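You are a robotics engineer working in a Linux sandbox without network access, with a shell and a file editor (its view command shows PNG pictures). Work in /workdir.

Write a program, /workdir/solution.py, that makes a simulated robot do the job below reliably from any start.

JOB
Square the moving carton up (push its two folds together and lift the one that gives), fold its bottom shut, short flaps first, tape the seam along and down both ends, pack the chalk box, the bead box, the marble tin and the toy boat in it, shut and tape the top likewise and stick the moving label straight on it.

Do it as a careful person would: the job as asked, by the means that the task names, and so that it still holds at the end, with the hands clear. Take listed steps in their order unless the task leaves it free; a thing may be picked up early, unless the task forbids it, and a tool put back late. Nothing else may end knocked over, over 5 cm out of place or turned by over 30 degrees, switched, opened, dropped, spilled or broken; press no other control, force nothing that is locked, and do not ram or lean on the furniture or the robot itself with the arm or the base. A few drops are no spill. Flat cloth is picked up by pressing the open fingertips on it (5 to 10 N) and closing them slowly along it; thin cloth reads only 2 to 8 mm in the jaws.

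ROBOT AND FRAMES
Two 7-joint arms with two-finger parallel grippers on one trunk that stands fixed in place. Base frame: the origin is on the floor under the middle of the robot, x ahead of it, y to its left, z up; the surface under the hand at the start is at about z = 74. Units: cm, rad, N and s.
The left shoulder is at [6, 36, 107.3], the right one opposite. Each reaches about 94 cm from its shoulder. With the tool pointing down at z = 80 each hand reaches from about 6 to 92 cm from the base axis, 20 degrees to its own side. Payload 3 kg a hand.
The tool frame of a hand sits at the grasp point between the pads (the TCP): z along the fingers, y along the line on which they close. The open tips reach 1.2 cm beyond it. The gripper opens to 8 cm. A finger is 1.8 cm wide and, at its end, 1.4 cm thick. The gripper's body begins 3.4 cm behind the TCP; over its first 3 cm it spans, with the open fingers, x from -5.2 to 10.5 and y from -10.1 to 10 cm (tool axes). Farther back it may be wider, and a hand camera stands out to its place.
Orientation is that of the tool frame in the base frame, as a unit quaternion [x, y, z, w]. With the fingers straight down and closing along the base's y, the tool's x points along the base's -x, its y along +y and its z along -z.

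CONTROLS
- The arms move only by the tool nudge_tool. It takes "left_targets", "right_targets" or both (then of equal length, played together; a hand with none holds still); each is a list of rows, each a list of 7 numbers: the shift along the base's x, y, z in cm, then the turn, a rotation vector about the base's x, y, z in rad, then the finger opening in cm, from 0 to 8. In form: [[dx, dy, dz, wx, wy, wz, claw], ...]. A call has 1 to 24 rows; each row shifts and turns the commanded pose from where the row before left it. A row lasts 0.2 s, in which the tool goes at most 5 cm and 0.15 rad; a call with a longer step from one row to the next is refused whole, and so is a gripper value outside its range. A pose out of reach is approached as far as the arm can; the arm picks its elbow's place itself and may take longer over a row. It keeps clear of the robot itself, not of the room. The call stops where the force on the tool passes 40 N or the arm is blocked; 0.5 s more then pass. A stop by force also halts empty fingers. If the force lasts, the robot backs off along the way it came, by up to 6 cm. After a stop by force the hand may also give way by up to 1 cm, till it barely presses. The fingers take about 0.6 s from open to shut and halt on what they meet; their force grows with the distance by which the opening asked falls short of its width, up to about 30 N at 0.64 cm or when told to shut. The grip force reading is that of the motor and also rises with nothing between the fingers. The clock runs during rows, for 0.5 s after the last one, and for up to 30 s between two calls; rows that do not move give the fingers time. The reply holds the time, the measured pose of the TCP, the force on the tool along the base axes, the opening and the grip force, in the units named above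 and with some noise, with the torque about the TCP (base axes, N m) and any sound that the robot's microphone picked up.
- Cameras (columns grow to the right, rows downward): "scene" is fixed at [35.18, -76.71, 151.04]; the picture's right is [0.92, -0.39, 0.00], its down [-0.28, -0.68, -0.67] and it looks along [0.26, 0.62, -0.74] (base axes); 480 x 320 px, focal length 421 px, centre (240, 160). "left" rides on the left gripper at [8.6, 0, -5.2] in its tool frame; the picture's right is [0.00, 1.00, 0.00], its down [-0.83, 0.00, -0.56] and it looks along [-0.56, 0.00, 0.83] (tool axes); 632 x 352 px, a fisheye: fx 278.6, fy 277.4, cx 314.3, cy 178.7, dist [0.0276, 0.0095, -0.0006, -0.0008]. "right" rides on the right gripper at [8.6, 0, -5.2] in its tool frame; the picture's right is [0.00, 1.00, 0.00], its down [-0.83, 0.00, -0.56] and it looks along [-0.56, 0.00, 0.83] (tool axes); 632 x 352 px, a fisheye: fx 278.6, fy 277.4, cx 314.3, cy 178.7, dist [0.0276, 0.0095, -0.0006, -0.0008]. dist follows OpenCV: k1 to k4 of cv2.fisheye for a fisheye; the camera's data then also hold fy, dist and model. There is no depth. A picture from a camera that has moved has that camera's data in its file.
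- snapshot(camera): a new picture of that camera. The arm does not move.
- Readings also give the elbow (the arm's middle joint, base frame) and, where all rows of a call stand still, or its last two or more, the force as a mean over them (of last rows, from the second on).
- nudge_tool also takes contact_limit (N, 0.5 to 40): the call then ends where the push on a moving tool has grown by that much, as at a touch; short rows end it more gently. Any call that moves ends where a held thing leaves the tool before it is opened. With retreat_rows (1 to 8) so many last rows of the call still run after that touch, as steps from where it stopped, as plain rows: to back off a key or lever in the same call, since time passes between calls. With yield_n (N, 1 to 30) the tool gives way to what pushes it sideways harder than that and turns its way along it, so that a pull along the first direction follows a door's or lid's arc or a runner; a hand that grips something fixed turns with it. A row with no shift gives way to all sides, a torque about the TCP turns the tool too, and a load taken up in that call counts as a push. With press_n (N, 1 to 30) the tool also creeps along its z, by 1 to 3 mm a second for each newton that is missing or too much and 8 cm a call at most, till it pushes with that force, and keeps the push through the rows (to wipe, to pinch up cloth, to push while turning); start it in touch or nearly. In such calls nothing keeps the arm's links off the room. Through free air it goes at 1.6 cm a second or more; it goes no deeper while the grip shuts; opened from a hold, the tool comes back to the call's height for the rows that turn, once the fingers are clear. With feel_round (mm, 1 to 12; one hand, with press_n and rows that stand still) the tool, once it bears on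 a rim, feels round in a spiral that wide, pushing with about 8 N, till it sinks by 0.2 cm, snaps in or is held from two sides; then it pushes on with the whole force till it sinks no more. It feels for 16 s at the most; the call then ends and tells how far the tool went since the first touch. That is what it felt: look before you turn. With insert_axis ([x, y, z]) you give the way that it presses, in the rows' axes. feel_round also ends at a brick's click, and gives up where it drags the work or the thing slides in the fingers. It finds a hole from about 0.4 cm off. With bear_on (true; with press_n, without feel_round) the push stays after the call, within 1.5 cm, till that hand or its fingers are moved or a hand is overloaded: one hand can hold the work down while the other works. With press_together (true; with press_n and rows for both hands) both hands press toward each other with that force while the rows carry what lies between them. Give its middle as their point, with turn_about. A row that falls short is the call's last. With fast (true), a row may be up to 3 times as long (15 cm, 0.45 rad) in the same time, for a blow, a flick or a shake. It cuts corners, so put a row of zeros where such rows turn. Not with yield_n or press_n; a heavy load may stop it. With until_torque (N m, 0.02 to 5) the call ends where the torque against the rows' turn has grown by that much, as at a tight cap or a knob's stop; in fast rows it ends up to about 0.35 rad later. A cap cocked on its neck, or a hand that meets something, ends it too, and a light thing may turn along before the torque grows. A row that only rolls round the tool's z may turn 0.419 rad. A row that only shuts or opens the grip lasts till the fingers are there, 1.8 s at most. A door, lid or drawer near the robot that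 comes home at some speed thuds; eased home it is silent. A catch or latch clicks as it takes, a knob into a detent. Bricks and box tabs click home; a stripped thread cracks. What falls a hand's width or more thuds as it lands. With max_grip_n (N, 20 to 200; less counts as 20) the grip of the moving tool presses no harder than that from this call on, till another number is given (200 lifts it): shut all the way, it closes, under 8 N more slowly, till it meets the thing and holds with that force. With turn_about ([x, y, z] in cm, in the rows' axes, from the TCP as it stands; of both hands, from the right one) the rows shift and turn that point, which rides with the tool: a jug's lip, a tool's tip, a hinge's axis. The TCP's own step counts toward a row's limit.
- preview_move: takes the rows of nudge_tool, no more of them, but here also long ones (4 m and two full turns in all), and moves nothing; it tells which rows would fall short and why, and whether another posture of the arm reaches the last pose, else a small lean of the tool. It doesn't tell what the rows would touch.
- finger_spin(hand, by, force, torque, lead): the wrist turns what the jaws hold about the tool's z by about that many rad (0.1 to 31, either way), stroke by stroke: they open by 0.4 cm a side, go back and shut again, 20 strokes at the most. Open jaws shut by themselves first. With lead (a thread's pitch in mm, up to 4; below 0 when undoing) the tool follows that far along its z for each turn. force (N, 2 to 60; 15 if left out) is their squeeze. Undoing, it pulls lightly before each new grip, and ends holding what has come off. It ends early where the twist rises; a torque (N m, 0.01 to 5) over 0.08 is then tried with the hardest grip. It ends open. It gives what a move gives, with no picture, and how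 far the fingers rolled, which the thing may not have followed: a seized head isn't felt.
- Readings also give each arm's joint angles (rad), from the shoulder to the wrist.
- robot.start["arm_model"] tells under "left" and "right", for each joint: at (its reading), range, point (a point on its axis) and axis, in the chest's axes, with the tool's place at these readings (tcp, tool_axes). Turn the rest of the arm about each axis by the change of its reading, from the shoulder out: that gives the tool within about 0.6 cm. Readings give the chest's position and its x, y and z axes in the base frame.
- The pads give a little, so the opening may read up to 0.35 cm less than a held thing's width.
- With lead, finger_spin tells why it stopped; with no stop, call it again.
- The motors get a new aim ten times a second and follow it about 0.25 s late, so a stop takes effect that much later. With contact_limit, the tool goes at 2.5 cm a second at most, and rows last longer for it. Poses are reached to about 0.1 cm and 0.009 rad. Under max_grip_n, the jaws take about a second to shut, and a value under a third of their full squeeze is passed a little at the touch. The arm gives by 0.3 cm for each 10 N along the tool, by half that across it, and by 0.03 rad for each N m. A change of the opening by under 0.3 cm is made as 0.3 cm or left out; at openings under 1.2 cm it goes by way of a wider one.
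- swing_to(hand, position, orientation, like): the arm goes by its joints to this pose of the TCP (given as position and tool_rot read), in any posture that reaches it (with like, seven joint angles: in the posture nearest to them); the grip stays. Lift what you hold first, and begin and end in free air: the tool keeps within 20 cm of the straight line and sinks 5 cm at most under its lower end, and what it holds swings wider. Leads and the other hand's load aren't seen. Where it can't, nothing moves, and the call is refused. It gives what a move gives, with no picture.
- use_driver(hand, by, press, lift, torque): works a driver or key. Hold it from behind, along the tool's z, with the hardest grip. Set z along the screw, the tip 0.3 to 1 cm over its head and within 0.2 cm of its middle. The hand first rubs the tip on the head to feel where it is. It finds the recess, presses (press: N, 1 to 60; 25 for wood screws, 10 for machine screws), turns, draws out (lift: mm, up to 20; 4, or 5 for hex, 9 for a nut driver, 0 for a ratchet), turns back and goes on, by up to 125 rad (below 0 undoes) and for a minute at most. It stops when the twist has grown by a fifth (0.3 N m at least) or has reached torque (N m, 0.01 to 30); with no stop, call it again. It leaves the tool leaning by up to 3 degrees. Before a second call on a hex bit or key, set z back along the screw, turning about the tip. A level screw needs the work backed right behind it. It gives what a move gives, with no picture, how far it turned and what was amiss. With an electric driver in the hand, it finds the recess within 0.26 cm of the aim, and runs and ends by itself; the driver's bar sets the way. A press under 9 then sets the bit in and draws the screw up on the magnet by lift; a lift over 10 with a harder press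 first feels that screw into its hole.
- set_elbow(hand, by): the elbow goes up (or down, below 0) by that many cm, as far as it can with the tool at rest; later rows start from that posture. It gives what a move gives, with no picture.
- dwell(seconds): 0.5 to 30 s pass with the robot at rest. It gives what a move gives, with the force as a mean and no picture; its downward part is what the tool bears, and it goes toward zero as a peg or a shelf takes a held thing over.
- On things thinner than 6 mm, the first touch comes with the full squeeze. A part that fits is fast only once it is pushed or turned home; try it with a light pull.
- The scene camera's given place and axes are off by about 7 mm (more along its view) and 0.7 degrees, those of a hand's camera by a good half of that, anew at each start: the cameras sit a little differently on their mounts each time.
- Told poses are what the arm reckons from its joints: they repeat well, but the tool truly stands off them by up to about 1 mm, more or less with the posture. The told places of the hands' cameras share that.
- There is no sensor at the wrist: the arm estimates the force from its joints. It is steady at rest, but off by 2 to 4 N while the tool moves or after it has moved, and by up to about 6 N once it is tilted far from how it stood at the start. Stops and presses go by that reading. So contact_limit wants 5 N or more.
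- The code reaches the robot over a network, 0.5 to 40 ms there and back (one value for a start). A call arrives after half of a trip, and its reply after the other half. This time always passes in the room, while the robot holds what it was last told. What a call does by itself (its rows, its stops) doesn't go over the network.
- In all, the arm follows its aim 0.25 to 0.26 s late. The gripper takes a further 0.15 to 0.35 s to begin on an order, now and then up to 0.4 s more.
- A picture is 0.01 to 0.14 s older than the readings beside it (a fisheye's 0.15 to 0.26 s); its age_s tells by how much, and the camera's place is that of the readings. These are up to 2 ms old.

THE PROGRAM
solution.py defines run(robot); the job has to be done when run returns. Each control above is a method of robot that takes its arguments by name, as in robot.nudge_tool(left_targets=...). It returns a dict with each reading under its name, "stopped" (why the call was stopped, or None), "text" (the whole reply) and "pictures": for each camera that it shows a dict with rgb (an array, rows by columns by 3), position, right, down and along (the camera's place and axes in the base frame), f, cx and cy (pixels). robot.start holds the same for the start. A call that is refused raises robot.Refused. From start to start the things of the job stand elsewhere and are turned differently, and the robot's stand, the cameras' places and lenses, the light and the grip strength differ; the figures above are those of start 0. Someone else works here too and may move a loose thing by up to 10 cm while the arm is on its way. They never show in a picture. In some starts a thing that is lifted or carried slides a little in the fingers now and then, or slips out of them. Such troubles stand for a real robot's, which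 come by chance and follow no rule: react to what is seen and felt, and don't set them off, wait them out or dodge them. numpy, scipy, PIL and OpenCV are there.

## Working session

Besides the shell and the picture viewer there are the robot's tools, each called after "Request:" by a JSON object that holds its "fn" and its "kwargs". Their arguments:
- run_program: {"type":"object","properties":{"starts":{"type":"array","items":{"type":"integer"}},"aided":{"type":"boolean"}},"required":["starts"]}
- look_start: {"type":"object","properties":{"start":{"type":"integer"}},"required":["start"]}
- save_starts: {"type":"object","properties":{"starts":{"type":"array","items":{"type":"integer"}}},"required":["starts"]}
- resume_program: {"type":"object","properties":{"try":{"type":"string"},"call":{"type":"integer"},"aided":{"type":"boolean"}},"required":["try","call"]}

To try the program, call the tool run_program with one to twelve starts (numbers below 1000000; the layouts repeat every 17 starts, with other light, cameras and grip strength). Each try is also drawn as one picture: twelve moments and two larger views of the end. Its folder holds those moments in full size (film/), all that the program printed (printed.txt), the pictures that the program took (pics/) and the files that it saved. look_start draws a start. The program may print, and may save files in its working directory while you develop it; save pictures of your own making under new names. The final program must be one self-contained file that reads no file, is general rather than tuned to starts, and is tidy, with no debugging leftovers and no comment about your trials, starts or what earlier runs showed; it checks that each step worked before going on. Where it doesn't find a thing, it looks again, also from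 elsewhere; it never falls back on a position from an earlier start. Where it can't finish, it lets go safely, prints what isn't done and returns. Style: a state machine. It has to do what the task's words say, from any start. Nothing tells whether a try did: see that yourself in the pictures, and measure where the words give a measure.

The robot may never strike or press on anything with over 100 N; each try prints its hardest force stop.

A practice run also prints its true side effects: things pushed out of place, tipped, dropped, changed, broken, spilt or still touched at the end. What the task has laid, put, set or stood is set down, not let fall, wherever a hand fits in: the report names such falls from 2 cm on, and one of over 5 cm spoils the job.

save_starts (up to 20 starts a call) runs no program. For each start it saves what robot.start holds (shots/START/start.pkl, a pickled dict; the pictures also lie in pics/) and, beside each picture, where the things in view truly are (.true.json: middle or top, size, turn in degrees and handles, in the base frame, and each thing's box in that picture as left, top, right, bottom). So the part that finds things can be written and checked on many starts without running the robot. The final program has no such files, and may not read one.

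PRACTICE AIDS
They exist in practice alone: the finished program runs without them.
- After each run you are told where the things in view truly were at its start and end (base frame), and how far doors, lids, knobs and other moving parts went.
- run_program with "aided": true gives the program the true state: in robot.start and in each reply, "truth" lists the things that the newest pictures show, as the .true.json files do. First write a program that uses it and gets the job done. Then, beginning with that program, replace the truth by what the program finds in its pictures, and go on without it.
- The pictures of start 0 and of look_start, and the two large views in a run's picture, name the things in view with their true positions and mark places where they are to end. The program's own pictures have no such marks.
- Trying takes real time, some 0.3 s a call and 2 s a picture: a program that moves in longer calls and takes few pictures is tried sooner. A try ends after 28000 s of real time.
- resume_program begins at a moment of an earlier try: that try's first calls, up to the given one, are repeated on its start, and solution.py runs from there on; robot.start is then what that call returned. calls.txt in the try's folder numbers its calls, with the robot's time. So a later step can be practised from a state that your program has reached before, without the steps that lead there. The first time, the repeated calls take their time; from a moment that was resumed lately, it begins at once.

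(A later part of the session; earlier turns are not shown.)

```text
truly, at the end (base frame, cm): moving carton middle [64.5, -2.2, 79.2], turned -58.0 degrees; moving label middle [55.5, -8.5, 84.6], turned 32.0 degrees; moving carton left top flap middle [54.4, -0.2, 84.0], turned to 89.7 degrees (shut 90.0, open 0.0); moving carton right top flap middle [62.0, -12.8, 84.0], turned to 89.7 degrees (shut 90.0, open 0.0); moving carton front top flap middle [61.3, -4.2, 84.3], turned to 90.0 degrees (shut 90.0, open 0.0); moving carton back top flap middle [55.1, -8.9, 84.4], turned to 90.0 degrees (shut 90.0, open 0.0); moving carton left wall middle [52.2, 2.9, 79.3], turned to 87.5 degrees (shut 90.0, open 0.0); moving carton right wall middle [64.1, -16.0, 79.3], turned to 87.5 degrees (shut 90.0, open 0.0); moving carton back wall middle [51.8, -10.9, 79.3], turned to 92.5 degrees (shut 90.0, open 0.0); red tape gun middle [62.5, -30.6, 78.0], turned 4.0 degrees; small brown play board middle [63.7, -39.1, 74.5], turned -85.0 degrees; label feeder middle [73.9, -46.1, 78.8], turned -85.0 degrees; moving carton leaflet middle [94.4, 2.3, 87.3], turned -81.0 degrees
truly, parts that move: moving carton back bottom flap turns from 90 (shut) to 0 (open) degrees: 0 at the start, -27 to 89.7 on the way, 89.7 at the end; moving carton front bottom flap turns from 90 (shut) to 0 (open) degrees: 0 at the start, -28.3 to 89.7 on the way, 89.7 at the end; moving carton left bottom flap turns from 90 (shut) to 0 (open) degrees: 0 at the start, -1.2 to 96.2 on the way, 89.7 at the end; moving carton back wall turns from 90 (shut) to 0 (open) degrees: 178 at the start, 76.8 to 178 on the way, 92.5 at the end; moving carton left wall turns from 90 (shut) to 0 (open) degrees: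 2 at the start, 2 to 103.2 on the way, 87.5 at the end; moving carton back top flap turns from 90 (shut) to 0 (open) degrees: 0 at the start, -127.9 to 90.2 on the way, 90 at the end; moving carton front top flap turns from 90 (shut) to 0 (open) degrees: 0 at the start, -123.6 to 90.2 on the way, 90 at the end; moving carton left top flap turns from 90 (shut) to 0 (open) degrees: 0 at the start, -124 to 101.4 on the way, 89.7 at the end

start 1019: the program ran to its end; ended at 725 s after 540 calls; force stops 0; side effects: none; picture: runs/088_start1019/film.png
truly, at the start (base frame, cm): moving carton middle [56.5, 13.8, 74.2], turned -81.0 degrees; chalk box middle [52.4, 35.2, 76.4], turned -3.0 degrees; moving carton inside top [52.1, 13.2, 81.8], turned -81.0 degrees; bead box middle [73.3, 44.0, 76.8], turned -3.0 degrees; marble tin middle [63.1, 43.6, 76.8], turned -90.0 degrees; toy boat middle [68.0, 35.0, 77.0], turned -4.0 degrees; moving label middle [69.0, -36.6, 82.6], turned -90.0 degrees; moving carton back bottom flap middle [50.1, -2.3, 75.1], turned to 0.0 degrees (shut 90.0, open 0.0); moving carton back wall middle [58.9, -1.0, 75.1], turned to 178.0 degrees (shut 90.0, open 0.0); red tape gun middle [61.8, -20.3, 78.0], turned 0.0 degrees; moving carton front bottom flap middle [47.8, 12.5, 74.2], turned to 0.0 degrees (shut 90.0, open 0.0); moving carton back top flap middle [67.6, 0.4, 75.1], turned to 0.0 degrees (shut 90.0, open 0.0); moving carton left bottom flap middle [47.6, 16.0, 74.8], turned to 0.0 degrees (shut 90.0, open 0.0); moving carton left wall middle [56.0, 17.3, 74.8], turned to 2.0 degrees (shut 90.0, open 0.0); small brown play board middle [62.0, -28.8, 74.5], turned -90.0 degrees; moving carton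 front top flap middle [65.3, 15.2, 74.2], turned to 0.0 degrees (shut 90.0, open 0.0)
truly, at the end (base frame, cm): moving carton middle [64.1, 8.5, 79.2], turned -48.0 degrees; moving label middle [56.2, 0.6, 84.5], turned 42.0 degrees; moving carton right top flap middle [63.4, -2.5, 83.9], turned to 89.8 degrees (shut 90.0, open 0.0); moving carton left top flap middle [53.8, 8.7, 83.9], turned to 89.8 degrees (shut 90.0, open 0.0); moving carton front top flap middle [61.3, 5.9, 84.3], turned to 90.2 degrees (shut 90.0, open 0.0); moving carton back top flap middle [55.9, 0.3, 84.3], turned to 90.1 degrees (shut 90.0, open 0.0); moving carton right wall middle [66.0, -5.2, 79.2], turned to 87.6 degrees (shut 90.0, open 0.0); moving carton left wall middle [51.1, 11.5, 79.2], turned to 87.6 degrees (shut 90.0, open 0.0); moving carton back wall middle [53.1, -2.2, 79.2], turned to 92.4 degrees (shut 90.0, open 0.0); red tape gun middle [61.5, -20.3, 78.0], turned 0.0 degrees; small brown play board middle [62.0, -28.8, 74.5], turned -90.0 degrees; label feeder middle [71.6, -36.6, 78.8], turned -90.0 degrees
truly, parts that move: moving carton back bottom flap turns from 90 (shut) to 0 (open) degrees: 0 at the start, -28.7 to 90.3 on the way, 90 at the end; moving carton back wall turns from 90 (shut) to 0 (open) degrees: 178 at the start, 76.1 to 178 on the way, 92.4 at the end; moving carton front bottom flap turns from 90 (shut) to 0 (open) degrees: 0 at the start, -26.9 to 90.3 on the way, 90 at the end; moving carton back top flap turns from 90 (shut) to 0 (open) degrees: 0 at the start, -125.2 to 90.3 on the way, 90.1 at the end; moving carton left bottom flap turns from 90 (shut) to 0 (open) degrees: 0 at the start, -1.5 to 96.9 on the way, 89.7 at the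 end; moving carton left wall turns from 90 (shut) to 0 (open) degrees: 2 at the start, 2 to 103.9 on the way, 87.6 at the end; moving carton front top flap turns from 90 (shut) to 0 (open) degrees: 0 at the start, -123 to 90.3 on the way, 90.2 at the end; moving carton left top flap turns from 90 (shut) to 0 (open) degrees: 0 at the start, -122.1 to 93.8 on the way, 89.8 at the end

start 1020: the program ran to its end; ended at 726 s after 557 calls; force stops 0; side effects: none; picture: runs/088_start1020/film.png
truly, at the start (base frame, cm): moving carton middle [61.4, -2.2, 74.2], turned -95.0 degrees; chalk box middle [51.7, 17.0, 76.4], turned -4.0 degrees; moving carton inside top [56.9, -1.8, 81.8], turned -95.0 degrees; bead box middle [72.8, 25.5, 76.8], turned -4.0 degrees; marble tin middle [62.6, 25.2, 76.8], turned -91.0 degrees; toy boat middle [67.3, 16.6, 77.0], turned -5.0 degrees; moving label middle [68.9, -52.4, 82.6], turned -91.0 degrees; moving carton back bottom flap middle [51.1, -16.3, 75.1], turned to 0.0 degrees (shut 90.0, open 0.0); small yellow play board middle [61.4, 26.6, 74.5], turned -91.0 degrees; moving carton back wall middle [60.0, -17.1, 75.1], turned to 178.0 degrees (shut 90.0, open 0.0); red tape gun middle [62.2, -35.9, 78.0], turned -1.0 degrees; moving carton back top flap middle [68.8, -18.0, 75.1], turned to 0.0 degrees (shut 90.0, open 0.0); moving carton front bottom flap middle [52.5, -1.4, 74.2], turned to 0.0 degrees (shut 90.0, open 0.0); moving carton left bottom flap middle [53.3, 2.1, 74.8], turned to 0.0 degrees (shut 90.0, open 0.0); small brown play board middle [62.1, -44.4, 74.5], turned -91.0 degrees; moving carton left wall middle [61.7, 1.3, 74.8], turned to 2.0 degrees (shut 90.0, open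 0.0)
truly, at the end (base frame, cm): moving carton middle [64.8, -7.1, 79.2], turned -61.0 degrees; moving label middle [55.4, -13.0, 84.5], turned 29.0 degrees; moving carton right top flap middle [61.8, -17.6, 83.9], turned to 89.9 degrees (shut 90.0, open 0.0); moving carton left top flap middle [54.8, -4.6, 83.9], turned to 89.9 degrees (shut 90.0, open 0.0); moving carton back top flap middle [55.1, -13.3, 84.3], turned to 90.1 degrees (shut 90.0, open 0.0); moving carton front top flap middle [61.5, -9.0, 84.3], turned to 90.2 degrees (shut 90.0, open 0.0); moving carton right wall middle [63.8, -20.9, 79.2], turned to 87.4 degrees (shut 90.0, open 0.0); moving carton left wall middle [52.8, -1.4, 79.2], turned to 87.4 degrees (shut 90.0, open 0.0); moving carton back wall middle [51.8, -15.2, 79.2], turned to 92.6 degrees (shut 90.0, open 0.0); red tape gun middle [61.6, -35.7, 78.0], turned -1.0 degrees; small brown play board middle [62.2, -44.4, 74.5], turned -91.0 degrees; moving carton leaflet middle [97.1, -12.1, 87.3], turned -85.0 degrees; label feeder middle [71.6, -52.4, 78.8], turned -91.0 degrees
truly, parts that move: moving carton back bottom flap turns from 90 (shut) to 0 (open) degrees: 0 at the start, -27.7 to 90.3 on the way, 90 at the end; moving carton back wall turns from 90 (shut) to 0 (open) degrees: 178 at the start, 76.9 to 178 on the way, 92.6 at the end; moving carton back top flap turns from 90 (shut) to 0 (open) degrees: 0 at the start, -126.9 to 90.3 on the way, 90.1 at the end; moving carton front bottom flap turns from 90 (shut) to 0 (open) degrees: 0 at the start, -28 to 90.3 on the way, 90 at the end; moving carton left bottom flap turns from 90 (shut) to 0 (open) degrees: 0 at the start, -0.7 to 95.9 on the way, 89.7 at the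 end; moving carton left wall turns from 90 (shut) to 0 (open) degrees: 2 at the start, 2 to 103.1 on the way, 87.4 at the end; moving carton front top flap turns from 90 (shut) to 0 (open) degrees: 0 at the start, -121.5 to 90.3 on the way, 90.2 at the end; moving carton left top flap turns from 90 (shut) to 0 (open) degrees: 0 at the start, -122.7 to 92.7 on the way, 89.9 at the end

start 1021: the program ran to its end; ended at 721 s after 553 calls; force stops 0; side effects: none; picture: runs/088_start1021/film.png
truly, at the start (base frame, cm): moving carton middle [67.8, -7.1, 74.2], turned -84.0 degrees; chalk box middle [78.0, 14.8, 76.4], turned 77.0 degrees; moving carton inside top [63.4, -7.5, 81.8], turned -84.0 degrees; bead box middle [72.9, 36.9, 76.8], turned 77.0 degrees; marble tin middle [71.6, 26.8, 76.8], turned -10.0 degrees; toy boat middle [80.9, 30.1, 77.0], turned 76.0 degrees; moving label middle [80.7, -58.0, 82.6], turned -90.0 degrees; moving carton back bottom flap middle [60.5, -22.9, 75.1], turned to 0.0 degrees (shut 90.0, open 0.0); moving carton back wall middle [69.4, -22.0, 75.1], turned to 178.0 degrees (shut 90.0, open 0.0); moving carton right wall middle [69.7, -25.5, 74.4], turned to 2.0 degrees (shut 90.0, open 0.0); moving carton back top flap middle [78.2, -21.1, 75.1], turned to 0.0 degrees (shut 90.0, open 0.0); moving carton front bottom flap middle [59.0, -8.0, 74.2], turned to 0.0 degrees (shut 90.0, open 0.0); small yellow play board middle [70.0, 25.7, 74.5], turned -10.0 degrees; moving carton left bottom flap middle [59.0, -4.5, 74.8], turned to 0.0 degrees (shut 90.0, open 0.0); moving carton left wall middle [67.5, -3.6, 74.8], turned to 2.0 degrees (shut 90.0, open 0.0); red tape gun middle [73.6,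 -41.6, 78.0], turned 0.0 degrees
truly, at the end (base frame, cm): moving carton middle [70.4, -7.7, 79.2], turned -64.0 degrees; moving label middle [60.7, -13.0, 84.5], turned 27.0 degrees; moving carton right top flap middle [66.8, -18.1, 83.9], turned to 89.8 degrees (shut 90.0, open 0.0); moving carton left top flap middle [60.6, -4.7, 83.9], turned to 89.8 degrees (shut 90.0, open 0.0); moving carton back top flap middle [60.4, -13.4, 84.3], turned to 90.1 degrees (shut 90.0, open 0.0); moving carton front top flap middle [67.0, -9.4, 84.3], turned to 90.2 degrees (shut 90.0, open 0.0); moving carton right wall middle [68.6, -21.4, 79.2], turned to 87.4 degrees (shut 90.0, open 0.0); moving carton left wall middle [58.8, -1.3, 79.2], turned to 87.4 degrees (shut 90.0, open 0.0); moving carton back wall middle [56.9, -15.0, 79.2], turned to 92.6 degrees (shut 90.0, open 0.0); red tape gun middle [73.6, -41.7, 78.0], turned -1.0 degrees; small brown play board middle [73.9, -50.2, 74.5], turned -90.0 degrees; small yellow play board middle [70.1, 26.0, 74.5], turned -9.0 degrees
truly, parts that move: moving carton back bottom flap turns from 90 (shut) to 0 (open) degrees: 0 at the start, -26.5 to 90.1 on the way, 89.9 at the end; moving carton back wall turns from 90 (shut) to 0 (open) degrees: 178 at the start, 75 to 178 on the way, 92.6 at the end; moving carton right wall turns from 90 (shut) to 0 (open) degrees: 2 at the start, 2 to 105 on the way, 87.4 at the end; moving carton back top flap turns from 90 (shut) to 0 (open) degrees: 0 at the start, -126.2 to 90.3 on the way, 90.1 at the end; moving carton front bottom flap turns from 90 (shut) to 0 (open) degrees: 0 at the start, -28.5 to 90 on the way, 89.9 at the end; moving carton left bottom flap turns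 from 90 (shut) to 0 (open) degrees: 0 at the start, 0 to 95.8 on the way, 89.7 at the end; moving carton left wall turns from 90 (shut) to 0 (open) degrees: 2 at the start, 2 to 105 on the way, 87.4 at the end; moving carton front top flap turns from 90 (shut) to 0 (open) degrees: 0 at the start, -120.9 to 90.3 on the way, 90.2 at the end
In take_toy: the bead box is no longer where it was

start 1022: the program ran to its end; ended at 730 s after 554 calls; force stops 0; side effects: none; picture: runs/088_start1022/film.png
truly, at the start (base frame, cm): moving carton middle [48.2, 5.6, 74.2], turned -72.0 degrees; chalk box middle [42.5, 29.0, 76.4], turned -4.0 degrees; moving carton inside top [43.9, 4.2, 81.8], turned -72.0 degrees; bead box middle [63.6, 37.4, 76.8], turned -4.0 degrees; marble tin middle [53.4, 37.1, 76.8], turned -91.0 degrees; toy boat middle [58.1, 28.5, 77.0], turned -5.0 degrees; moving label middle [63.1, -44.9, 82.6], turned -87.0 degrees; small yellow play board middle [52.1, 38.6, 74.5], turned -91.0 degrees; moving carton back wall middle [52.8, -8.7, 75.1], turned to 178.0 degrees (shut 90.0, open 0.0); moving carton back bottom flap middle [44.4, -11.4, 75.1], turned to 0.0 degrees (shut 90.0, open 0.0); moving carton right bottom flap middle [45.8, -14.6, 74.4], turned to -0.0 degrees (shut 90.0, open 0.0); moving carton back top flap middle [61.3, -5.9, 75.1], turned to 0.0 degrees (shut 90.0, open 0.0); moving carton front bottom flap middle [39.7, 2.8, 74.2], turned to 0.0 degrees (shut 90.0, open 0.0); moving carton left wall middle [47.1, 8.9, 74.8], turned to 2.0 degrees (shut 90.0, open 0.0); moving carton left bottom flap middle [39.0, 6.3, 74.8], turned to 0.0 degrees (shut 90.0, open 0.0); moving carton front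 top flap middle [56.6, 8.3, 74.2], turned to 0.0 degrees (shut 90.0, open 0.0)
truly, at the end (base frame, cm): moving carton middle [64.2, 0.3, 79.2], turned -54.0 degrees; moving label middle [55.5, -6.7, 84.5], turned 36.0 degrees; moving carton right top flap middle [62.4, -10.6, 83.9], turned to 89.7 degrees (shut 90.0, open 0.0); moving carton left top flap middle [54.0, 1.5, 83.9], turned to 89.7 degrees (shut 90.0, open 0.0); moving carton back top flap middle [55.3, -7.1, 84.3], turned to 89.9 degrees (shut 90.0, open 0.0); moving carton front top flap middle [61.2, -2.0, 84.3], turned to 90.0 degrees (shut 90.0, open 0.0); moving carton right wall middle [64.8, -13.6, 79.2], turned to 87.4 degrees (shut 90.0, open 0.0); moving carton left wall middle [51.6, 4.5, 79.2], turned to 87.4 degrees (shut 90.0, open 0.0); moving carton back wall middle [52.2, -9.3, 79.2], turned to 92.6 degrees (shut 90.0, open 0.0); red tape gun middle [54.3, -28.7, 78.0], turned 3.0 degrees; moving carton leaflet middle [92.0, 5.7, 87.3], turned -98.0 degrees; small brown play board middle [55.7, -37.6, 74.5], turned -87.0 degrees; label feeder middle [65.8, -44.8, 78.8], turned -87.0 degrees
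truly, parts that move: moving carton back wall turns from 90 (shut) to 0 (open) degrees: 178 at the start, 76.6 to 178 on the way, 92.6 at the end; moving carton back bottom flap turns from 90 (shut) to 0 (open) degrees: 0 at the start, -27.6 to 90.3 on the way, 90 at the end; moving carton right bottom flap turns from 90 (shut) to 0 (open) degrees: -0 at the start, -1.5 to 96 on the way, 89.7 at the end; moving carton back top flap turns from 90 (shut) to 0 (open) degrees: 0 at the start, -127.3 to 90.1 on the way, 89.9 at the end; moving carton front bottom flap turns from 90 (shut) to 0 (open) degrees: 0 at the start, -27.7 to 90.3 on the way, 90 at the end; moving carton left wall turns from 90 (shut) to 0 (open) degrees: 2 at the start, 2 to 103.4 on the way, 87.4 at the end; moving carton left bottom flap turns from 90 (shut) to 0 (open) degrees: 0 at the start, 0 to 96.6 on the way, 89.7 at the end; moving carton front top flap turns from 90 (shut) to 0 (open) degrees: 0 at the start, -123.3 to 90.1 on the way, 90 at the end

start 1023: the program ran to its end; ended at 733 s after 562 calls; force stops 0; side effects: none; picture: runs/088_start1023/film.png
truly, at the start (base frame, cm): moving carton middle [65.5, 13.1, 74.2], turned -96.0 degrees; chalk box middle [52.5, 32.3, 76.4], turned -3.0 degrees; moving carton inside top [61.1, 13.5, 81.8], turned -96.0 degrees; bead box middle [73.5, 41.0, 76.8], turned -3.0 degrees; marble tin middle [63.3, 40.6, 76.8], turned -90.0 degrees; toy boat middle [68.1, 32.0, 77.0], turned -4.0 degrees; moving label middle [70.0, -37.1, 82.6], turned -92.0 degrees; moving carton back bottom flap middle [55.2, -1.0, 75.1], turned to 0.0 degrees (shut 90.0, open 0.0); small yellow play board middle [62.0, 42.0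, 74.5], turned -90.0 degrees; moving carton left bottom flap middle [57.4, 17.4, 74.8], turned to 0.0 degrees (shut 90.0, open 0.0); moving carton front bottom flap middle [56.7, 13.9, 74.2], turned to 0.0 degrees (shut 90.0, open 0.0); moving carton back wall middle [64.1, -1.9, 75.1], turned to 178.0 degrees (shut 90.0, open 0.0); moving carton left wall middle [65.9, 16.6, 74.8], turned to 2.0 degrees (shut 90.0, open 0.0); red tape gun middle [63.5, -20.5, 78.0], turned -2.0 degrees; moving carton left top flap middle [74.3, 15.7, 74.8], turned to 0.0 degrees (shut 90.0, open 0.0)
truly, at the end (base frame, cm): moving carton middle [65.1, 8.4, 79.2], turned -48.0 degrees; moving label middle [57.0, 0.6, 84.5], turned 42.0 degrees; moving carton right top flap middle [64.4, -2.5, 83.9], turned to 89.9 degrees (shut 90.0, open 0.0); moving carton left top flap middle [54.8, 8.7, 83.9], turned to 89.9 degrees (shut 90.0, open 0.0); moving carton front top flap middle [62.2, 5.9, 84.3], turned to 90.2 degrees (shut 90.0, open 0.0); moving carton back top flap middle [56.9, 0.2, 84.3], turned to 90.1 degrees (shut 90.0, open 0.0); moving carton right wall middle [67.0, -5.3, 79.2], turned to 87.4 degrees (shut 90.0, open 0.0); moving carton left wall middle [52.1, 11.4, 79.2], turned to 87.4 degrees (shut 90.0, open 0.0); moving carton back wall middle [54.1, -2.3, 79.2], turned to 92.6 degrees (shut 90.0, open 0.0); red tape gun middle [62.8, -20.1, 78.0], turned -2.0 degrees; small brown play board middle [63.3, -29.1, 74.5], turned -92.0 degrees; moving carton leaflet middle [93.7, 16.0, 87.3], turned -89.0 degrees; label feeder middle [72.6, -37.2, 78.8], turned -92.0 degrees
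truly, parts that move: moving carton back bottom flap turns from 90 (shut) to 0 (open) degrees: 0 at the start, -28.8 to 90.1 on the way, 90 at the end; moving carton left bottom flap turns from 90 (shut) to 0 (open) degrees: 0 at the start, -1.4 to 95.3 on the way, 89.7 at the end; moving carton front bottom flap turns from 90 (shut) to 0 (open) degrees: 0 at the start, -26.3 to 90 on the way, 90 at the end; moving carton back wall turns from 90 (shut) to 0 (open) degrees: 178 at the start, 74.5 to 178 on the way, 92.6 at the end; moving carton left wall turns from 90 (shut) to 0 (open) degrees: 2 at the start, 2 to 105.5 on the way, 87.4 at the end; moving carton left top flap turns from 90 (shut) to 0 (open) degrees: 0 at the start, -122.3 to 92.9 on the way, 89.9 at the end; moving carton back top flap turns from 90 (shut) to 0 (open) degrees: 0 at the start, -126.1 to 90.3 on the way, 90.1 at the end; moving carton front top flap turns from 90 (shut) to 0 (open) degrees: 0 at the start, -122.1 to 90.3 on the way, 90.2 at the end
```

```bash
cd /workdir && cp solution.py tmp/solution_088.py && cat dev/verify.py && python3 dev/verify.py 088; for s in runs/088_start10*; do echo $s; cat $s/printed.txt; done
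```

```text
"""verify.py RUN : for final-build runs; the taped bottom (m1) and the finished top (m2), unrolled"""
exec(open('/workdir/dev/lib.py').read())
M=Rotation.from_matrix(np.array([[0,1,0],[-.83,0,-.56],[-.56,0,.83]]).T).as_matrix()
def pic(f):
    p=json.load(open(f[:-4]+'.json')); p['rgb']=cv2.imread(f)[...,::-1].copy(); return p
def hand(p):
    A=Rotation.from_matrix(np.column_stack([p[k] for k in('right','down','along')])).as_matrix()@M.T
    return np.array(p['position'])-A@vec(8.6,0,-5.2),A,8
def pair(fs,i,C):
    l,r=pic(fs[i]),pic(fs[i+1]); out=[View(C[LEFT],l,hand(l),hand(r)),View(C[RIGHT],r,hand(r),hand(l))]
    out[0].raw,out[1].raw=l['rgb'],r['rgb']; return out,hand(l)[0],hand(r)[0]
def unrolled(fs,i,C,up,name):
    (L,R),l,r=pair(fs,i,C); rim=RIM[up]+CARD
    f=Eyes.locate('carton',partial(standing_carton,up),'card',[L,R],[(*((l+r)/2)[:2],bearing(l-r),90,90,90,90,90)],(3,3,10,10,15,15,15,15),0.3); B=f.place; res=12
    patch=lambda v,P:v.sample(v.raw,v.project(P))
    b=np.arange(8.5,-8.5,-1/res)[:,None,None]; z=np.arange(-7,0,1/res)[None,:,None]; a=np.arange(-11.35,11.35,1/res)[None,:,None]
    row=[patch(R,B(-11.35,0,rim)+b*B.b+z*UP),patch(R,B(0,0,rim)+b*B.b+a[:,:a.shape[1]//2]*B.a),patch(L,B(0,0,rim)+b*B.b+a[:,a.shape[1]//2:]*B.a),patch(L,B(11.35,0,rim)+b*B.b+z[:,::-1]*UP)]
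    im=np.concatenate(row,1).astype(np.float32); im=np.clip(im*150/np.median(im[...,0]),0,255).astype(np.uint8); cv2.putText(im,name,(2,14),0,.5,(255,0,0),2); return im
bot,top,toys=[],[],[]
for d in sorted(glob.glob('runs/%s_start*'%sys.argv[1])):
    fs=[f for f in sorted(glob.glob(d+'/pics/*.png'),key=num) if num(f)>0]; calls=[l.split()[-1] for l in open(d+'/calls.txt')]; C=cams(); pair(fs,0,C); name=d.split('start')[1]
    pairs=[i for i in range(len(fs)-1) if 'left' in fs[i] and num(fs[i+1])==num(fs[i])+1 and 'right' in fs[i+1]]
    try:
        n=calls[:calls.index('set_elbow')].count('snapshot')
        bot.append(unrolled(fs,[i for i in pairs if i<n][-2],C,True,name))
        top.append(unrolled(fs,pairs[-1],C,False,name))
        k=max(i for i in range(len(fs)-3) if 'left' in fs[i] and i>n and i+1 in pairs and i+3 in pairs and i+5 in pairs and i-1 not in pairs)
        im=pic(fs[k])['rgb'][20:300,130:500].copy(); cv2.putText(im,name,(2,14),0,.5,(255,0,0),2); toys.append(im)
    except Exception as e: print(name,repr(e))
show(bot,3,.8); os.rename('tmp/m.png','tmp/m1.png'); show(top,3,.8); os.rename('tmp/m.png','tmp/m2.png'); show(toys,4,.7); os.rename('tmp/m.png','tmp/m3.png')
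runs/088_start1012
runs/088_start1013
In take_gun: what was held has slipped out
runs/088_start1014
runs/088_start1015
runs/088_start1016
runs/088_start1017
runs/088_start1018
runs/088_start1019
runs/088_start1020
runs/088_start1021
In take_toy: the bead box is no longer where it was
runs/088_start1022
runs/088_start1023
```

View /workdir/tmp/m1.png

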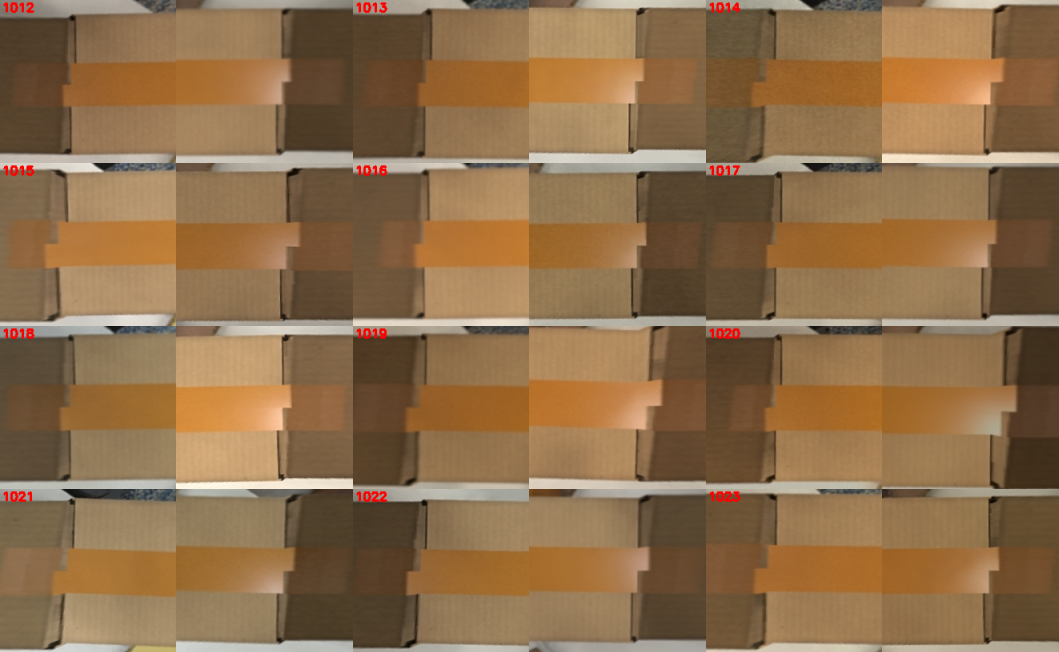

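View /workdir/tmp/m2.png

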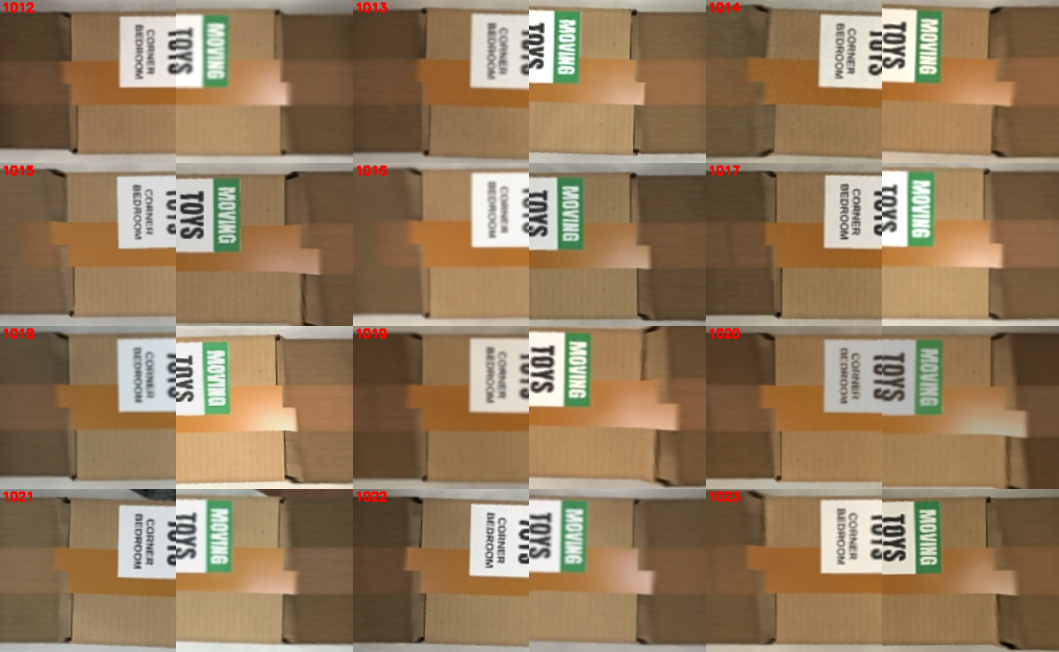

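View /workdir/tmp/m3.png

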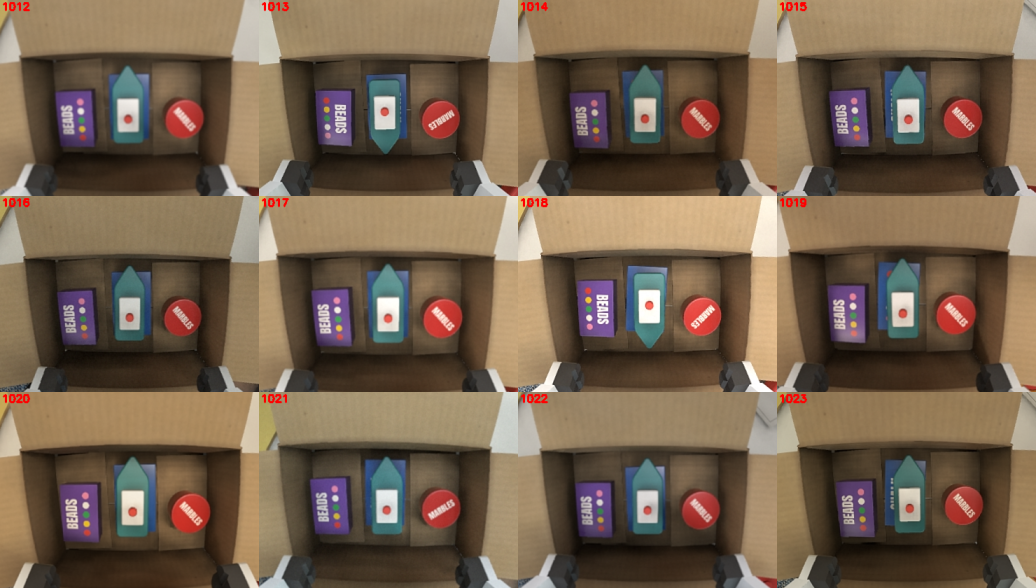

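View /workdir/runs/088_start1013/film.png

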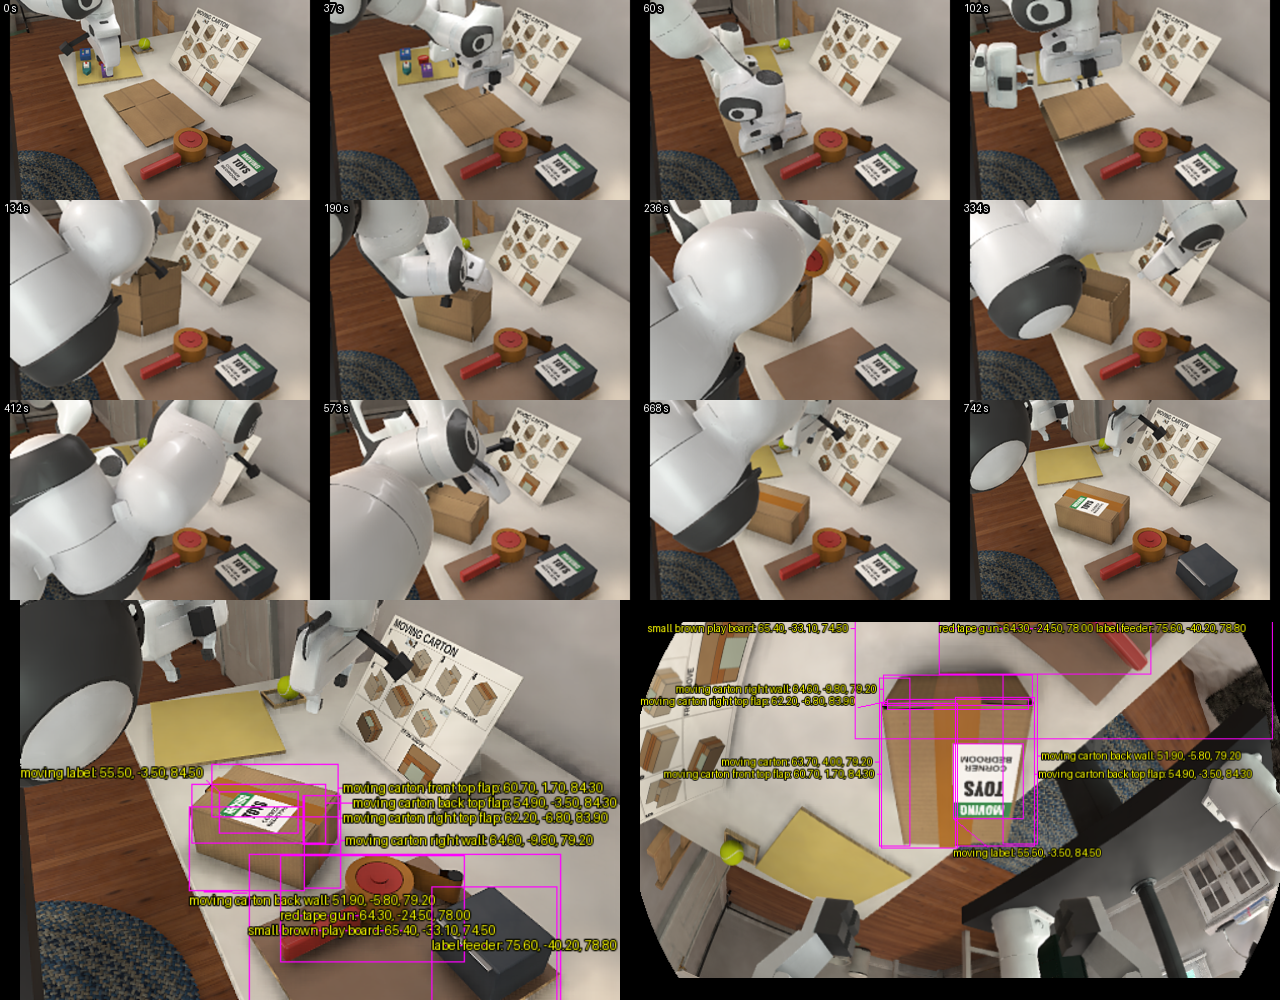

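```bash
cd /workdir && sed -n 1,420p solution.py
```

```text
"""Squares up a moving carton, tapes its bottom, packs four toys, tapes its top and labels it.

Lengths are in cm and angles in degrees, joint angles in rad. A pose is a pair (position, rotation matrix).
"""
from collections import Counter, namedtuple
from contextlib import suppress
from functools import partial, reduce

import cv2
import numpy as np
from scipy.optimize import least_squares
from scipy.sparse import coo_matrix
from scipy.sparse.csgraph import dijkstra
from scipy.spatial import cKDTree
from scipy.spatial.transform import Rotation

LEFT, RIGHT = "left", "right"
HANDS = (LEFT, RIGHT)
SIDE, OTHER = {LEFT: 1, RIGHT: -1}, {LEFT: RIGHT, RIGHT: LEFT}
X, Y, UP = np.eye(3)
TABLE = 74.0
WALL, FLAP, CARD = 10.1, 7.6, 0.35      # the carton is 22 by 15 inside
RIM = {True: 17.7, False: 10.35}        # height of its upper creases, bottom up or not
PINCH = 8.0                             # where a long flap is held, from its middle
BOARD = 1.1
FINGER_ROOM = 3.0


class Trouble(Exception):
    """A step did not work."""


# ---------------------------------------------------------------- geometry

def vec(*values):
    return np.array(values, float)


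def unit(v):
    return np.asarray(v, float) / np.linalg.norm(v)


def sin(degrees):
    return np.sin(np.radians(degrees))


def cos(degrees):
    return np.cos(np.radians(degrees))


def steps(first, last, size):
    return np.linspace(first, last, int(abs(last - first) / size) + 2)


def heading(degrees):
    return vec(cos(degrees), sin(degrees), 0)


def bearing(v):
    return np.degrees(np.arctan2(v[1], v[0]))


def wrap(degrees, period=360):
    return (degrees + period / 2) % period - period / 2


def turn(axis, degrees):
    return Rotation.from_rotvec(unit(axis) * np.radians(degrees)).as_matrix()


def tool(fingers, camera):
    """Orientation of a hand whose fingers point one way and whose camera stands out the other way."""
    z = unit(fingers)
    x = unit(camera - z * np.dot(camera, z))
    return np.column_stack([x, np.cross(z, x), z])


def leaning(camera, degrees=0.0):
    """Fingers down, camera toward a level direction, the wrist leaning toward the camera's side."""
    return tool(-UP * cos(degrees) - camera * sin(degrees), camera)


class Place:
    """A level frame: a along its heading, b to the left of that, z above the table."""

    def __init__(self, x, y, yaw):
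        self.x, self.y, self.yaw = float(x), float(y), float(yaw)
        self.values = self.x, self.y, self.yaw
        self.a, self.b = heading(yaw), heading(yaw + 90)

    def __call__(self, a=0.0, b=0.0, z=0.0):
        return vec(self.x, self.y, TABLE + z) + a * self.a + b * self.b

    def local(self, point):
        d = point - self()
        return np.stack([d @ self.a, d @ self.b, d[..., 2]], -1)

    def pose(self, z=0.0):
        return self(0, 0, z), turn(UP, self.yaw)

    def moved(self, a=0.0, b=0.0, yaw=0.0):
        return Place(*self(a, b)[:2], self.yaw + yaw)

    def near(self, other, distance, angle):
        return np.hypot(self.x - other.x, self.y - other.y) < distance and abs(wrap(self.yaw - other.yaw)) < angle

    def facing(self, yaw, period=180):
        """The same place with the one of its equivalent headings that is nearest to yaw."""
        return Place(self.x, self.y, yaw + wrap(self.yaw - yaw, period))


def compose(outer, inner):
    return outer[0] + outer[1] @ inner[0], outer[1] @ inner[1]


def inverse(pose):
    return -pose[1].T @ pose[0], pose[1].T


def raised(pose, shift):
    return (pose[0] + shift, *pose[1:])


def withdrawn(pose, distance):
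    return raised(pose, -distance * pose[1][:, 2])


def leg(first, second):
    """The shift and the rotation vector from one pose to another."""
    return np.r_[second[0] - first[0], Rotation.from_matrix(second[1] @ first[1].T).as_rotvec()]


def advanced(pose, by):
    return pose[0] + by[:3], Rotation.from_rotvec(by[3:6]).as_matrix() @ pose[1]


def pieces(by, step, angle):
    return max(1, int(np.ceil(max(np.linalg.norm(by[:3]) / step, np.linalg.norm(by[3:]) / angle) - 1e-6)))


def dense(poses, step, angle):
    out = [poses[0][:2]]
    for first, second in zip(poses, poses[1:]):
        by = leg(first, second)
        n = pieces(by, step, angle)
        out += [advanced(first, by * i / n) for i in range(1, n + 1)]
    return out


# ---------------------------------------------------------------- arm kinematics (the left arm mirrors the right)

JOINT_LOW = vec(-2.86, -1.73, -2.86, 0.1, -2.86, -0.58, -3.65)
JOINT_HIGH = vec(2.86, 1.73, 2.86, 3.04, 2.86, 3.12, 2.08)
SHOULDER = vec(6, -36, 107.3)
UPPER_ARM, FOREARM, WRIST = vec(8.25, 0, 31.6), vec(-8.25, 0, 38.4), vec(-8.8, 0, 20.7)
MIRROR = {LEFT: vec(1, -1, 1), RIGHT: vec(1, 1, 1)}
HAND_POINTS = np.array([[0, 0, 1.2], [0, 10, -3.4], [0, -10, -3.4], [11, 0, -5], [0, 0, -14]])


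def mirrored(hand, pose):
    m = MIRROR[hand]
    return pose[0] * m, pose[1] * np.outer(m, m)


def about_z(q):
    c, s, o = np.cos(q), np.sin(q), np.zeros_like(q)
    return np.moveaxis(np.array([[c, -s, o], [s, c, o], [o, o, o + 1]]), (0, 1), (-2, -1))


def about_y(q):
    c, s, o = np.cos(q), np.sin(q), np.zeros_like(q)
    return np.moveaxis(np.array([[c, o, s], [o, o + 1, o], [-s, o, c]]), (0, 1), (-2, -1))


def forward(q):
    """Tool position and orientation, elbow, wrist and link orientations of the right arm."""
    links = [about_z(q[..., 0])]
    for i, about in enumerate((about_y, about_z, about_y, about_z, about_y, about_z), 1):
        links.append(links[-1] @ about(q[..., i]))
    elbow = SHOULDER + links[2] @ UPPER_ARM
    wrist = elbow + links[3] @ FOREARM
    return wrist + links[5] @ WRIST, links[6], elbow, wrist, links


def postures(hand, pose, samples=160):
    """The postures that reach a pose with the second joint positive, over the range of the last joint."""
    p, axes = mirrored(hand, pose)
    q7 = np.linspace(JOINT_LOW[6], JOINT_HIGH[6], samples)
    link6 = axes @ about_z(-q7)
    wrist = p - SHOULDER - link6 @ WRIST
    upper, fore = np.linalg.norm(UPPER_ARM), np.linalg.norm(FOREARM)
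    found = []
    with np.errstate(invalid="ignore", divide="ignore"):
        q4 = 0.467 + np.arccos(((wrist ** 2).sum(1) - upper ** 2 - fore ** 2) / (2 * upper * fore))
        in4, in6 = about_y(-q4) @ UPPER_ARM + FOREARM, np.einsum("nji,nj->ni", link6, wrist)
        roll = np.arcsin(-in6[:, 1] / in4[:, 0])
        for q5 in (roll, (2 * np.pi - roll) % (2 * np.pi) - np.pi):
            q6 = np.arctan2(in4[:, 0] * np.cos(q5), in4[:, 2]) - np.arctan2(in6[:, 0], in6[:, 2])
            q6 = (q6 + 2) % (2 * np.pi) - 2
            m = link6 @ about_y(-q6) @ about_z(-q5) @ about_y(-q4)
            found.append(np.stack([np.arctan2(m[:, 1, 2], m[:, 0, 2]), np.arccos(m[:, 2, 2]),
                                   np.arctan2(m[:, 2, 1], -m[:, 2, 0]), q4, q5, q6, q7], 1))
        q = np.concatenate(found)
        return q[((q > JOINT_LOW) & (q < JOINT_HIGH)).all(1)]


def ease(q):
    """How far a posture is from the joints' ends, the table, the other arm's base and an upright upper arm."""
    _, _, elbow, wrist, _ = forward(q)
    other_base = np.linalg.norm(wrist[..., :2] - vec(6, 36), axis=-1)
    return np.minimum.reduce([np.minimum(q - JOINT_LOW, JOINT_HIGH - q).min(-1), (elbow[..., 2] - 96) / 30,
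                              (wrist[..., 2] - 83) / 20, (other_base - 18) / 20, (-14 - elbow[..., 1]) / 30,
                              q[..., 1] - 0.1])


def follow(hand, q, poses):
    """The least ease on the way, and the last posture, of arms that follow poses with the least joint motion."""
    worst = ease(q)
    for pose in dense(poses, 3, 0.12):
        p, axes = mirrored(hand, pose)
        for last in (False, False, True):
            tcp, now, elbow, wrist, links = forward(q)
            error = np.c_[(p - tcp) / 30, Rotation.from_matrix(axes @ now.transpose(0, 2, 1)).as_rotvec()]
            if last:
                worst = np.minimum(worst, ease(q) - 20 * np.linalg.norm(error, axis=1))
                break
            axis = np.stack([link[..., 1 if i % 2 else 2] for i, link in enumerate(links)], 1)
            origin = np.stack([elbow * 0 + SHOULDER] * 3 + [elbow, wrist, wrist, tcp], 1)
            jt = np.concatenate([np.cross(axis, tcp[:, None] - origin) / 30, axis], 2)
            q = q + (jt @ np.linalg.solve(jt.transpose(0, 2, 1) @ jt + 1e-4 * np.eye(6), error[..., None]))[..., 0]
    return worst, q


def best_ease(hand, poses):
    choices = postures(hand, poses[0], 60)
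    return follow(hand, choices, poses)[0].max() if len(choices) else -np.inf


def body_points(hand, q, load=None):
    tcp, axes, elbow, wrist, _ = forward(q)
    points = (HAND_POINTS if load is None else np.r_[HAND_POINTS, load]) * MIRROR[hand]
    points = tcp[..., None, :] + np.einsum("...ij,nj->...ni", axes, points)
    return np.concatenate([points, np.stack([elbow, (elbow + wrist) / 2, wrist], -2)], -2) * MIRROR[hand]


def stops(first, last):
    """Postures on the straight way between two, so close that the tool neither swings wide nor sags between them."""
    tcp = forward(np.linspace(first, last, 11))[0]
    wide = np.linalg.norm(tcp - np.linspace(tcp[0], tcp[-1], 11), axis=1).max()
    if wide < 14 and tcp[:, 2].min() > min(tcp[0, 2], tcp[-1, 2]) - 3 and np.abs(last - first).max() < 2.5:
        return [last]
    return stops(first, (first + last) / 2) + stops((first + last) / 2, last)


def joint_path(hand, poses, link=0.3):
    """One posture for each of closely spaced poses, where the elbow and wrist may shift freely on the way."""
    found = [postures(hand, pose, 240) for pose in poses]
    if not all(len(q) for q in found):
        return None
    stage = np.concatenate([np.full(len(q), i) for i, q in enumerate(found)])
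    q = np.concatenate(found)
    room = ease(q)
    pairs = cKDTree(np.c_[q, stage * link * 0.6]).query_pairs(link * 1.2, output_type="ndarray")
    pairs = pairs[(np.abs(np.diff(stage[pairs], axis=1))[:, 0] <= 1) & (room[pairs].min(1) > 0.03)]
    cost = (np.linalg.norm(q[pairs[:, 0]] - q[pairs[:, 1]], axis=1) + 0.02) * (1 + (0.3 / room[pairs].min(1)) ** 2)
    total, before, _ = dijkstra(coo_matrix((cost, pairs.T), (len(q),) * 2), False, np.flatnonzero(stage == 0),
                                return_predecessors=True, min_only=True)
    ends = np.flatnonzero(stage == len(poses) - 1)
    node = ends[np.argmin(total[ends])]
    if not np.isfinite(total[node]):
        return None
    path = {}
    while node >= 0:
        path[stage[node]] = q[node]
        node = before[node]
    return [path[i] for i in range(len(poses))]


# ---------------------------------------------------------------- moving the arms

class Arms:
    """Keeps the commanded poses and the newest readings, and turns lists of poses into rows."""

    def __init__(self, robot):
        self.robot = robot
        self.readings = dict(robot.start)
        self.load = self.lost = None        # the hand that carries something, and where something last slipped out
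        self.aim = {hand: self.pose(hand) for hand in HANDS}
        self.claw = {hand: float(np.clip(self.opening(hand), 0, 8)) for hand in HANDS}

    def call(self, name, **arguments):
        reply = getattr(self.robot, name)(**arguments)
        self.readings.update(reply)
        if "left the tool" in str(reply.get("stopped")):
            self.aim = {hand: self.pose(hand) for hand in HANDS}
            self.load, self.lost = None, self.load and self.aim[self.load][0]
            raise Trouble("what was held has slipped out")
        return reply

    def pose(self, hand):
        return (np.array(self.readings[hand + "_position"], float),
                Rotation.from_quat(self.readings[hand + "_tool_rot"]).as_matrix())

    def force(self, hand):
        return np.array(self.readings[hand + "_force"], float)

    def opening(self, hand):
        return float(self.readings[hand + "_opening"])

    def joints(self, hand):
        return np.array(self.readings[hand + "_joint angles"], float)

    def rows(self, ways, step, angle):
        """Rows for ways, each a list of (position, orientation[, opening]); their n-th poses are reached together."""
        out = {hand: [] for hand in ways}
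        at = {hand: (*self.aim[hand], self.claw[hand]) for hand in ways}
        for i in range(max(map(len, ways.values()))):
            goal = {hand: (*way[i], at[hand][2])[:3] if i < len(way) else at[hand] for hand, way in ways.items()}
            legs = {hand: leg(at[hand], goal[hand]) for hand in ways}
            n = max(pieces(by, step, angle) for by in legs.values())
            for hand, by in legs.items():
                out[hand] += [[*map(float, by / n), float(goal[hand][2])]] * n
            at = goal
        return out

    def move(self, ways, step=4.8, angle=0.145, hold=0, strict=True, **options):
        """Plays the ways. Returns whether they ran to their end; if strict, anything else is trouble."""
        rows = self.rows(ways, step, angle)
        rows = {hand: r + [[0.0] * 6 + r[-1][6:]] * hold for hand, r in rows.items()}
        for first in range(0, len(next(iter(rows.values()))), 24):
            part = {hand: r[first:first + 24] for hand, r in rows.items()}
            reply = self.call("nudge_tool", **{hand + "_targets": r for hand, r in part.items()}, **options)
            short = bool(reply["stopped"]) or "out of reach" in reply["text"]
            for hand, r in part.items():
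                self.claw[hand] = r[-1][6]
                self.aim[hand] = self.pose(hand) if short else reduce(advanced, r, self.aim[hand])
            if short:
                if strict:
                    raise Trouble("a move ended early (%s)" % (reply["stopped"] or "out of reach"))
                return False
        return True

    def grip(self, openings, **options):
        return self.move({hand: [(*self.aim[hand], c)] for hand, c in openings.items()}, **options)

    def swing(self, hand, pose, like):
        """Goes to a pose by the joints. Returns False if the arm finds no way there."""
        try:
            reply = self.call("swing_to", hand=hand, position=list(map(float, pose[0])), like=list(map(float, like)),
                              orientation=list(map(float, Rotation.from_matrix(pose[1]).as_quat())))
        except self.robot.Refused:
            return False
        self.aim[hand] = self.pose(hand)
        if reply["stopped"]:
            raise Trouble("the %s arm was stopped on its way" % hand)
        return True

    def route(self, hand, goal, floor, load=None):
        """Swings to a posture, by way of another one where that keeps the arm over the floor and off the other."""
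        other = body_points(OTHER[hand], self.joints(OTHER[hand]))

        def cost(now, vias, wary):
            share = np.linspace(0, 1, 12)[:, None, None]
            points = body_points(hand, np.concatenate([now + share * (vias - now), vias + share * (goal - vias)]), load)
            apart = np.linalg.norm(points[..., None, :] - other, axis=-1).min(-1)
            room = np.stack([points[..., 2] - floor, apart - 16 - wary,
                             np.hypot(points[..., 0], points[..., 1]) - 22 - 2 * wary], -1)
            lack = np.maximum(0, np.minimum(0, np.minimum(room[0], room[-1])) - room).max((0, 2, 3))
            travel = np.linalg.norm(np.diff(points[:, :, 0], axis=0), axis=-1).sum(0)
            return 4 * lack + np.linalg.norm(vias - now, axis=1) + np.linalg.norm(goal - vias, axis=1) + 0.03 * travel

        for attempt in range(6):
            now, dice = self.joints(hand), np.random.default_rng(attempt)
            via = middle = (now + goal) / 2
            for spread in (1.5, 0.8, 0.4):
                vias = via + dice.normal(size=(400, 7)) * np.linspace(0.1 * attempt, spread, 400)[:, None]
                vias = np.clip(vias, JOINT_LOW + 0.1, JOINT_HIGH - 0.1)
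                via = vias[np.argmin(cost(now, vias, attempt))]
            direct = not attempt and np.ptp(cost(now, np.array([via, middle]), 0)) < 0.7
            way = stops(now, goal) if direct else stops(now, via) + stops(via, goal)
            if all(self.swing(hand, mirrored(hand, forward(q)[:2]), q) for q in way):
                return
            eased = np.clip(self.joints(hand), JOINT_LOW + 0.3, JOINT_HIGH - 0.3)
            self.move({hand: [(self.aim[hand][0] + UP, mirrored(hand, forward(eased)[:2])[1])]}, strict=False)
        raise Trouble("the %s arm finds no way" % hand)

    def reaches(self, hand, poses):
        """Whether the joints let the arm follow some poses from here when it picks its elbow's place itself."""
        poses = [self.aim[hand], *(poses[round(i)] for i in np.linspace(0, len(poses) - 1, min(len(poses), 24)))]
        rows = [[*map(float, leg(first, second)), self.claw[hand]] for first, second in zip(poses, poses[1:])]
        try:
            text = self.call("preview_move", **{hand + "_targets": rows})["text"]
        except self.robot.Refused:
            return True
        return "at its end" not in text and "stretched" not in text

    def openings(self, hand, poses):
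        """A few unlike postures from which to follow some poses, the best first. None stands for a plain move."""
        now, choices = self.joints(hand), postures(hand, poses[0])
        if not len(choices):
            raise Trouble("a place is out of the %s arm's reach" % hand)
        room, found = follow(hand, choices, poses)[0], []
        if follow(hand, now[None], [self.aim[hand], *poses])[0][0] >= min(0.15, room.max() - 0.05):
            found = [None] * self.reaches(hand, poses)
        score = np.minimum(room, 0.4) - 0.03 * np.abs(choices - now).sum(1)
        for i in np.argsort(-score):
            unlike = all(q is None or np.linalg.norm(q - choices[i]) > 0.9 for q in found)
            if unlike and room[i] > min(0.05, room.max() - 0.1):
                found.append(choices[i])
        return found[:3]

    def enter(self, plans, floor=98.0, load=None):
        """Takes each hand through free air to the first of its poses, in a posture that can follow the others."""
        def plainly(hands):
            if self.move({hand: plans[hand][:1] for hand in hands}, strict=False):
                return True
            if self.readings["stopped"]:
                raise Trouble("something is in the way of the arms")
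            return False
```

```bash
cd /workdir && ls runs/088_start1013/film runs/088_start1013/pics | head -60; ls tmp | grep -i -E "leaf|note" ; ls *.md 2>/dev/null
```

```text
runs/088_start1013/film:
00_0s.png
01_37s.png
02_60s.png
03_102s.png
04_134s.png
05_190s.png
06_236s.png
07_334s.png
08_412s.png
09_573s.png
10_668s.png
11_742s.png

runs/088_start1013/pics:
000_left.json
000_left.png
000_right.json
000_right.png
000_scene.json
000_scene.png
013_left.json
013_left.png
014_right.json
014_right.png
027_left.json
027_left.png
028_right.json
028_right.png
053_left.json
053_left.png
054_right.json
054_right.png
088_left.json
088_left.png
089_right.json
089_right.png
092_left.json
092_left.png
093_right.json
093_right.png
107_left.json
107_left.png
122_right.json
122_right.png
134_left.json
134_left.png
135_right.json
135_right.png
141_left.json
141_left.png
142_right.json
142_right.png
150_left.json
150_left.png
151_right.json
151_right.png
156_left.json
156_left.png
157_right.json
```

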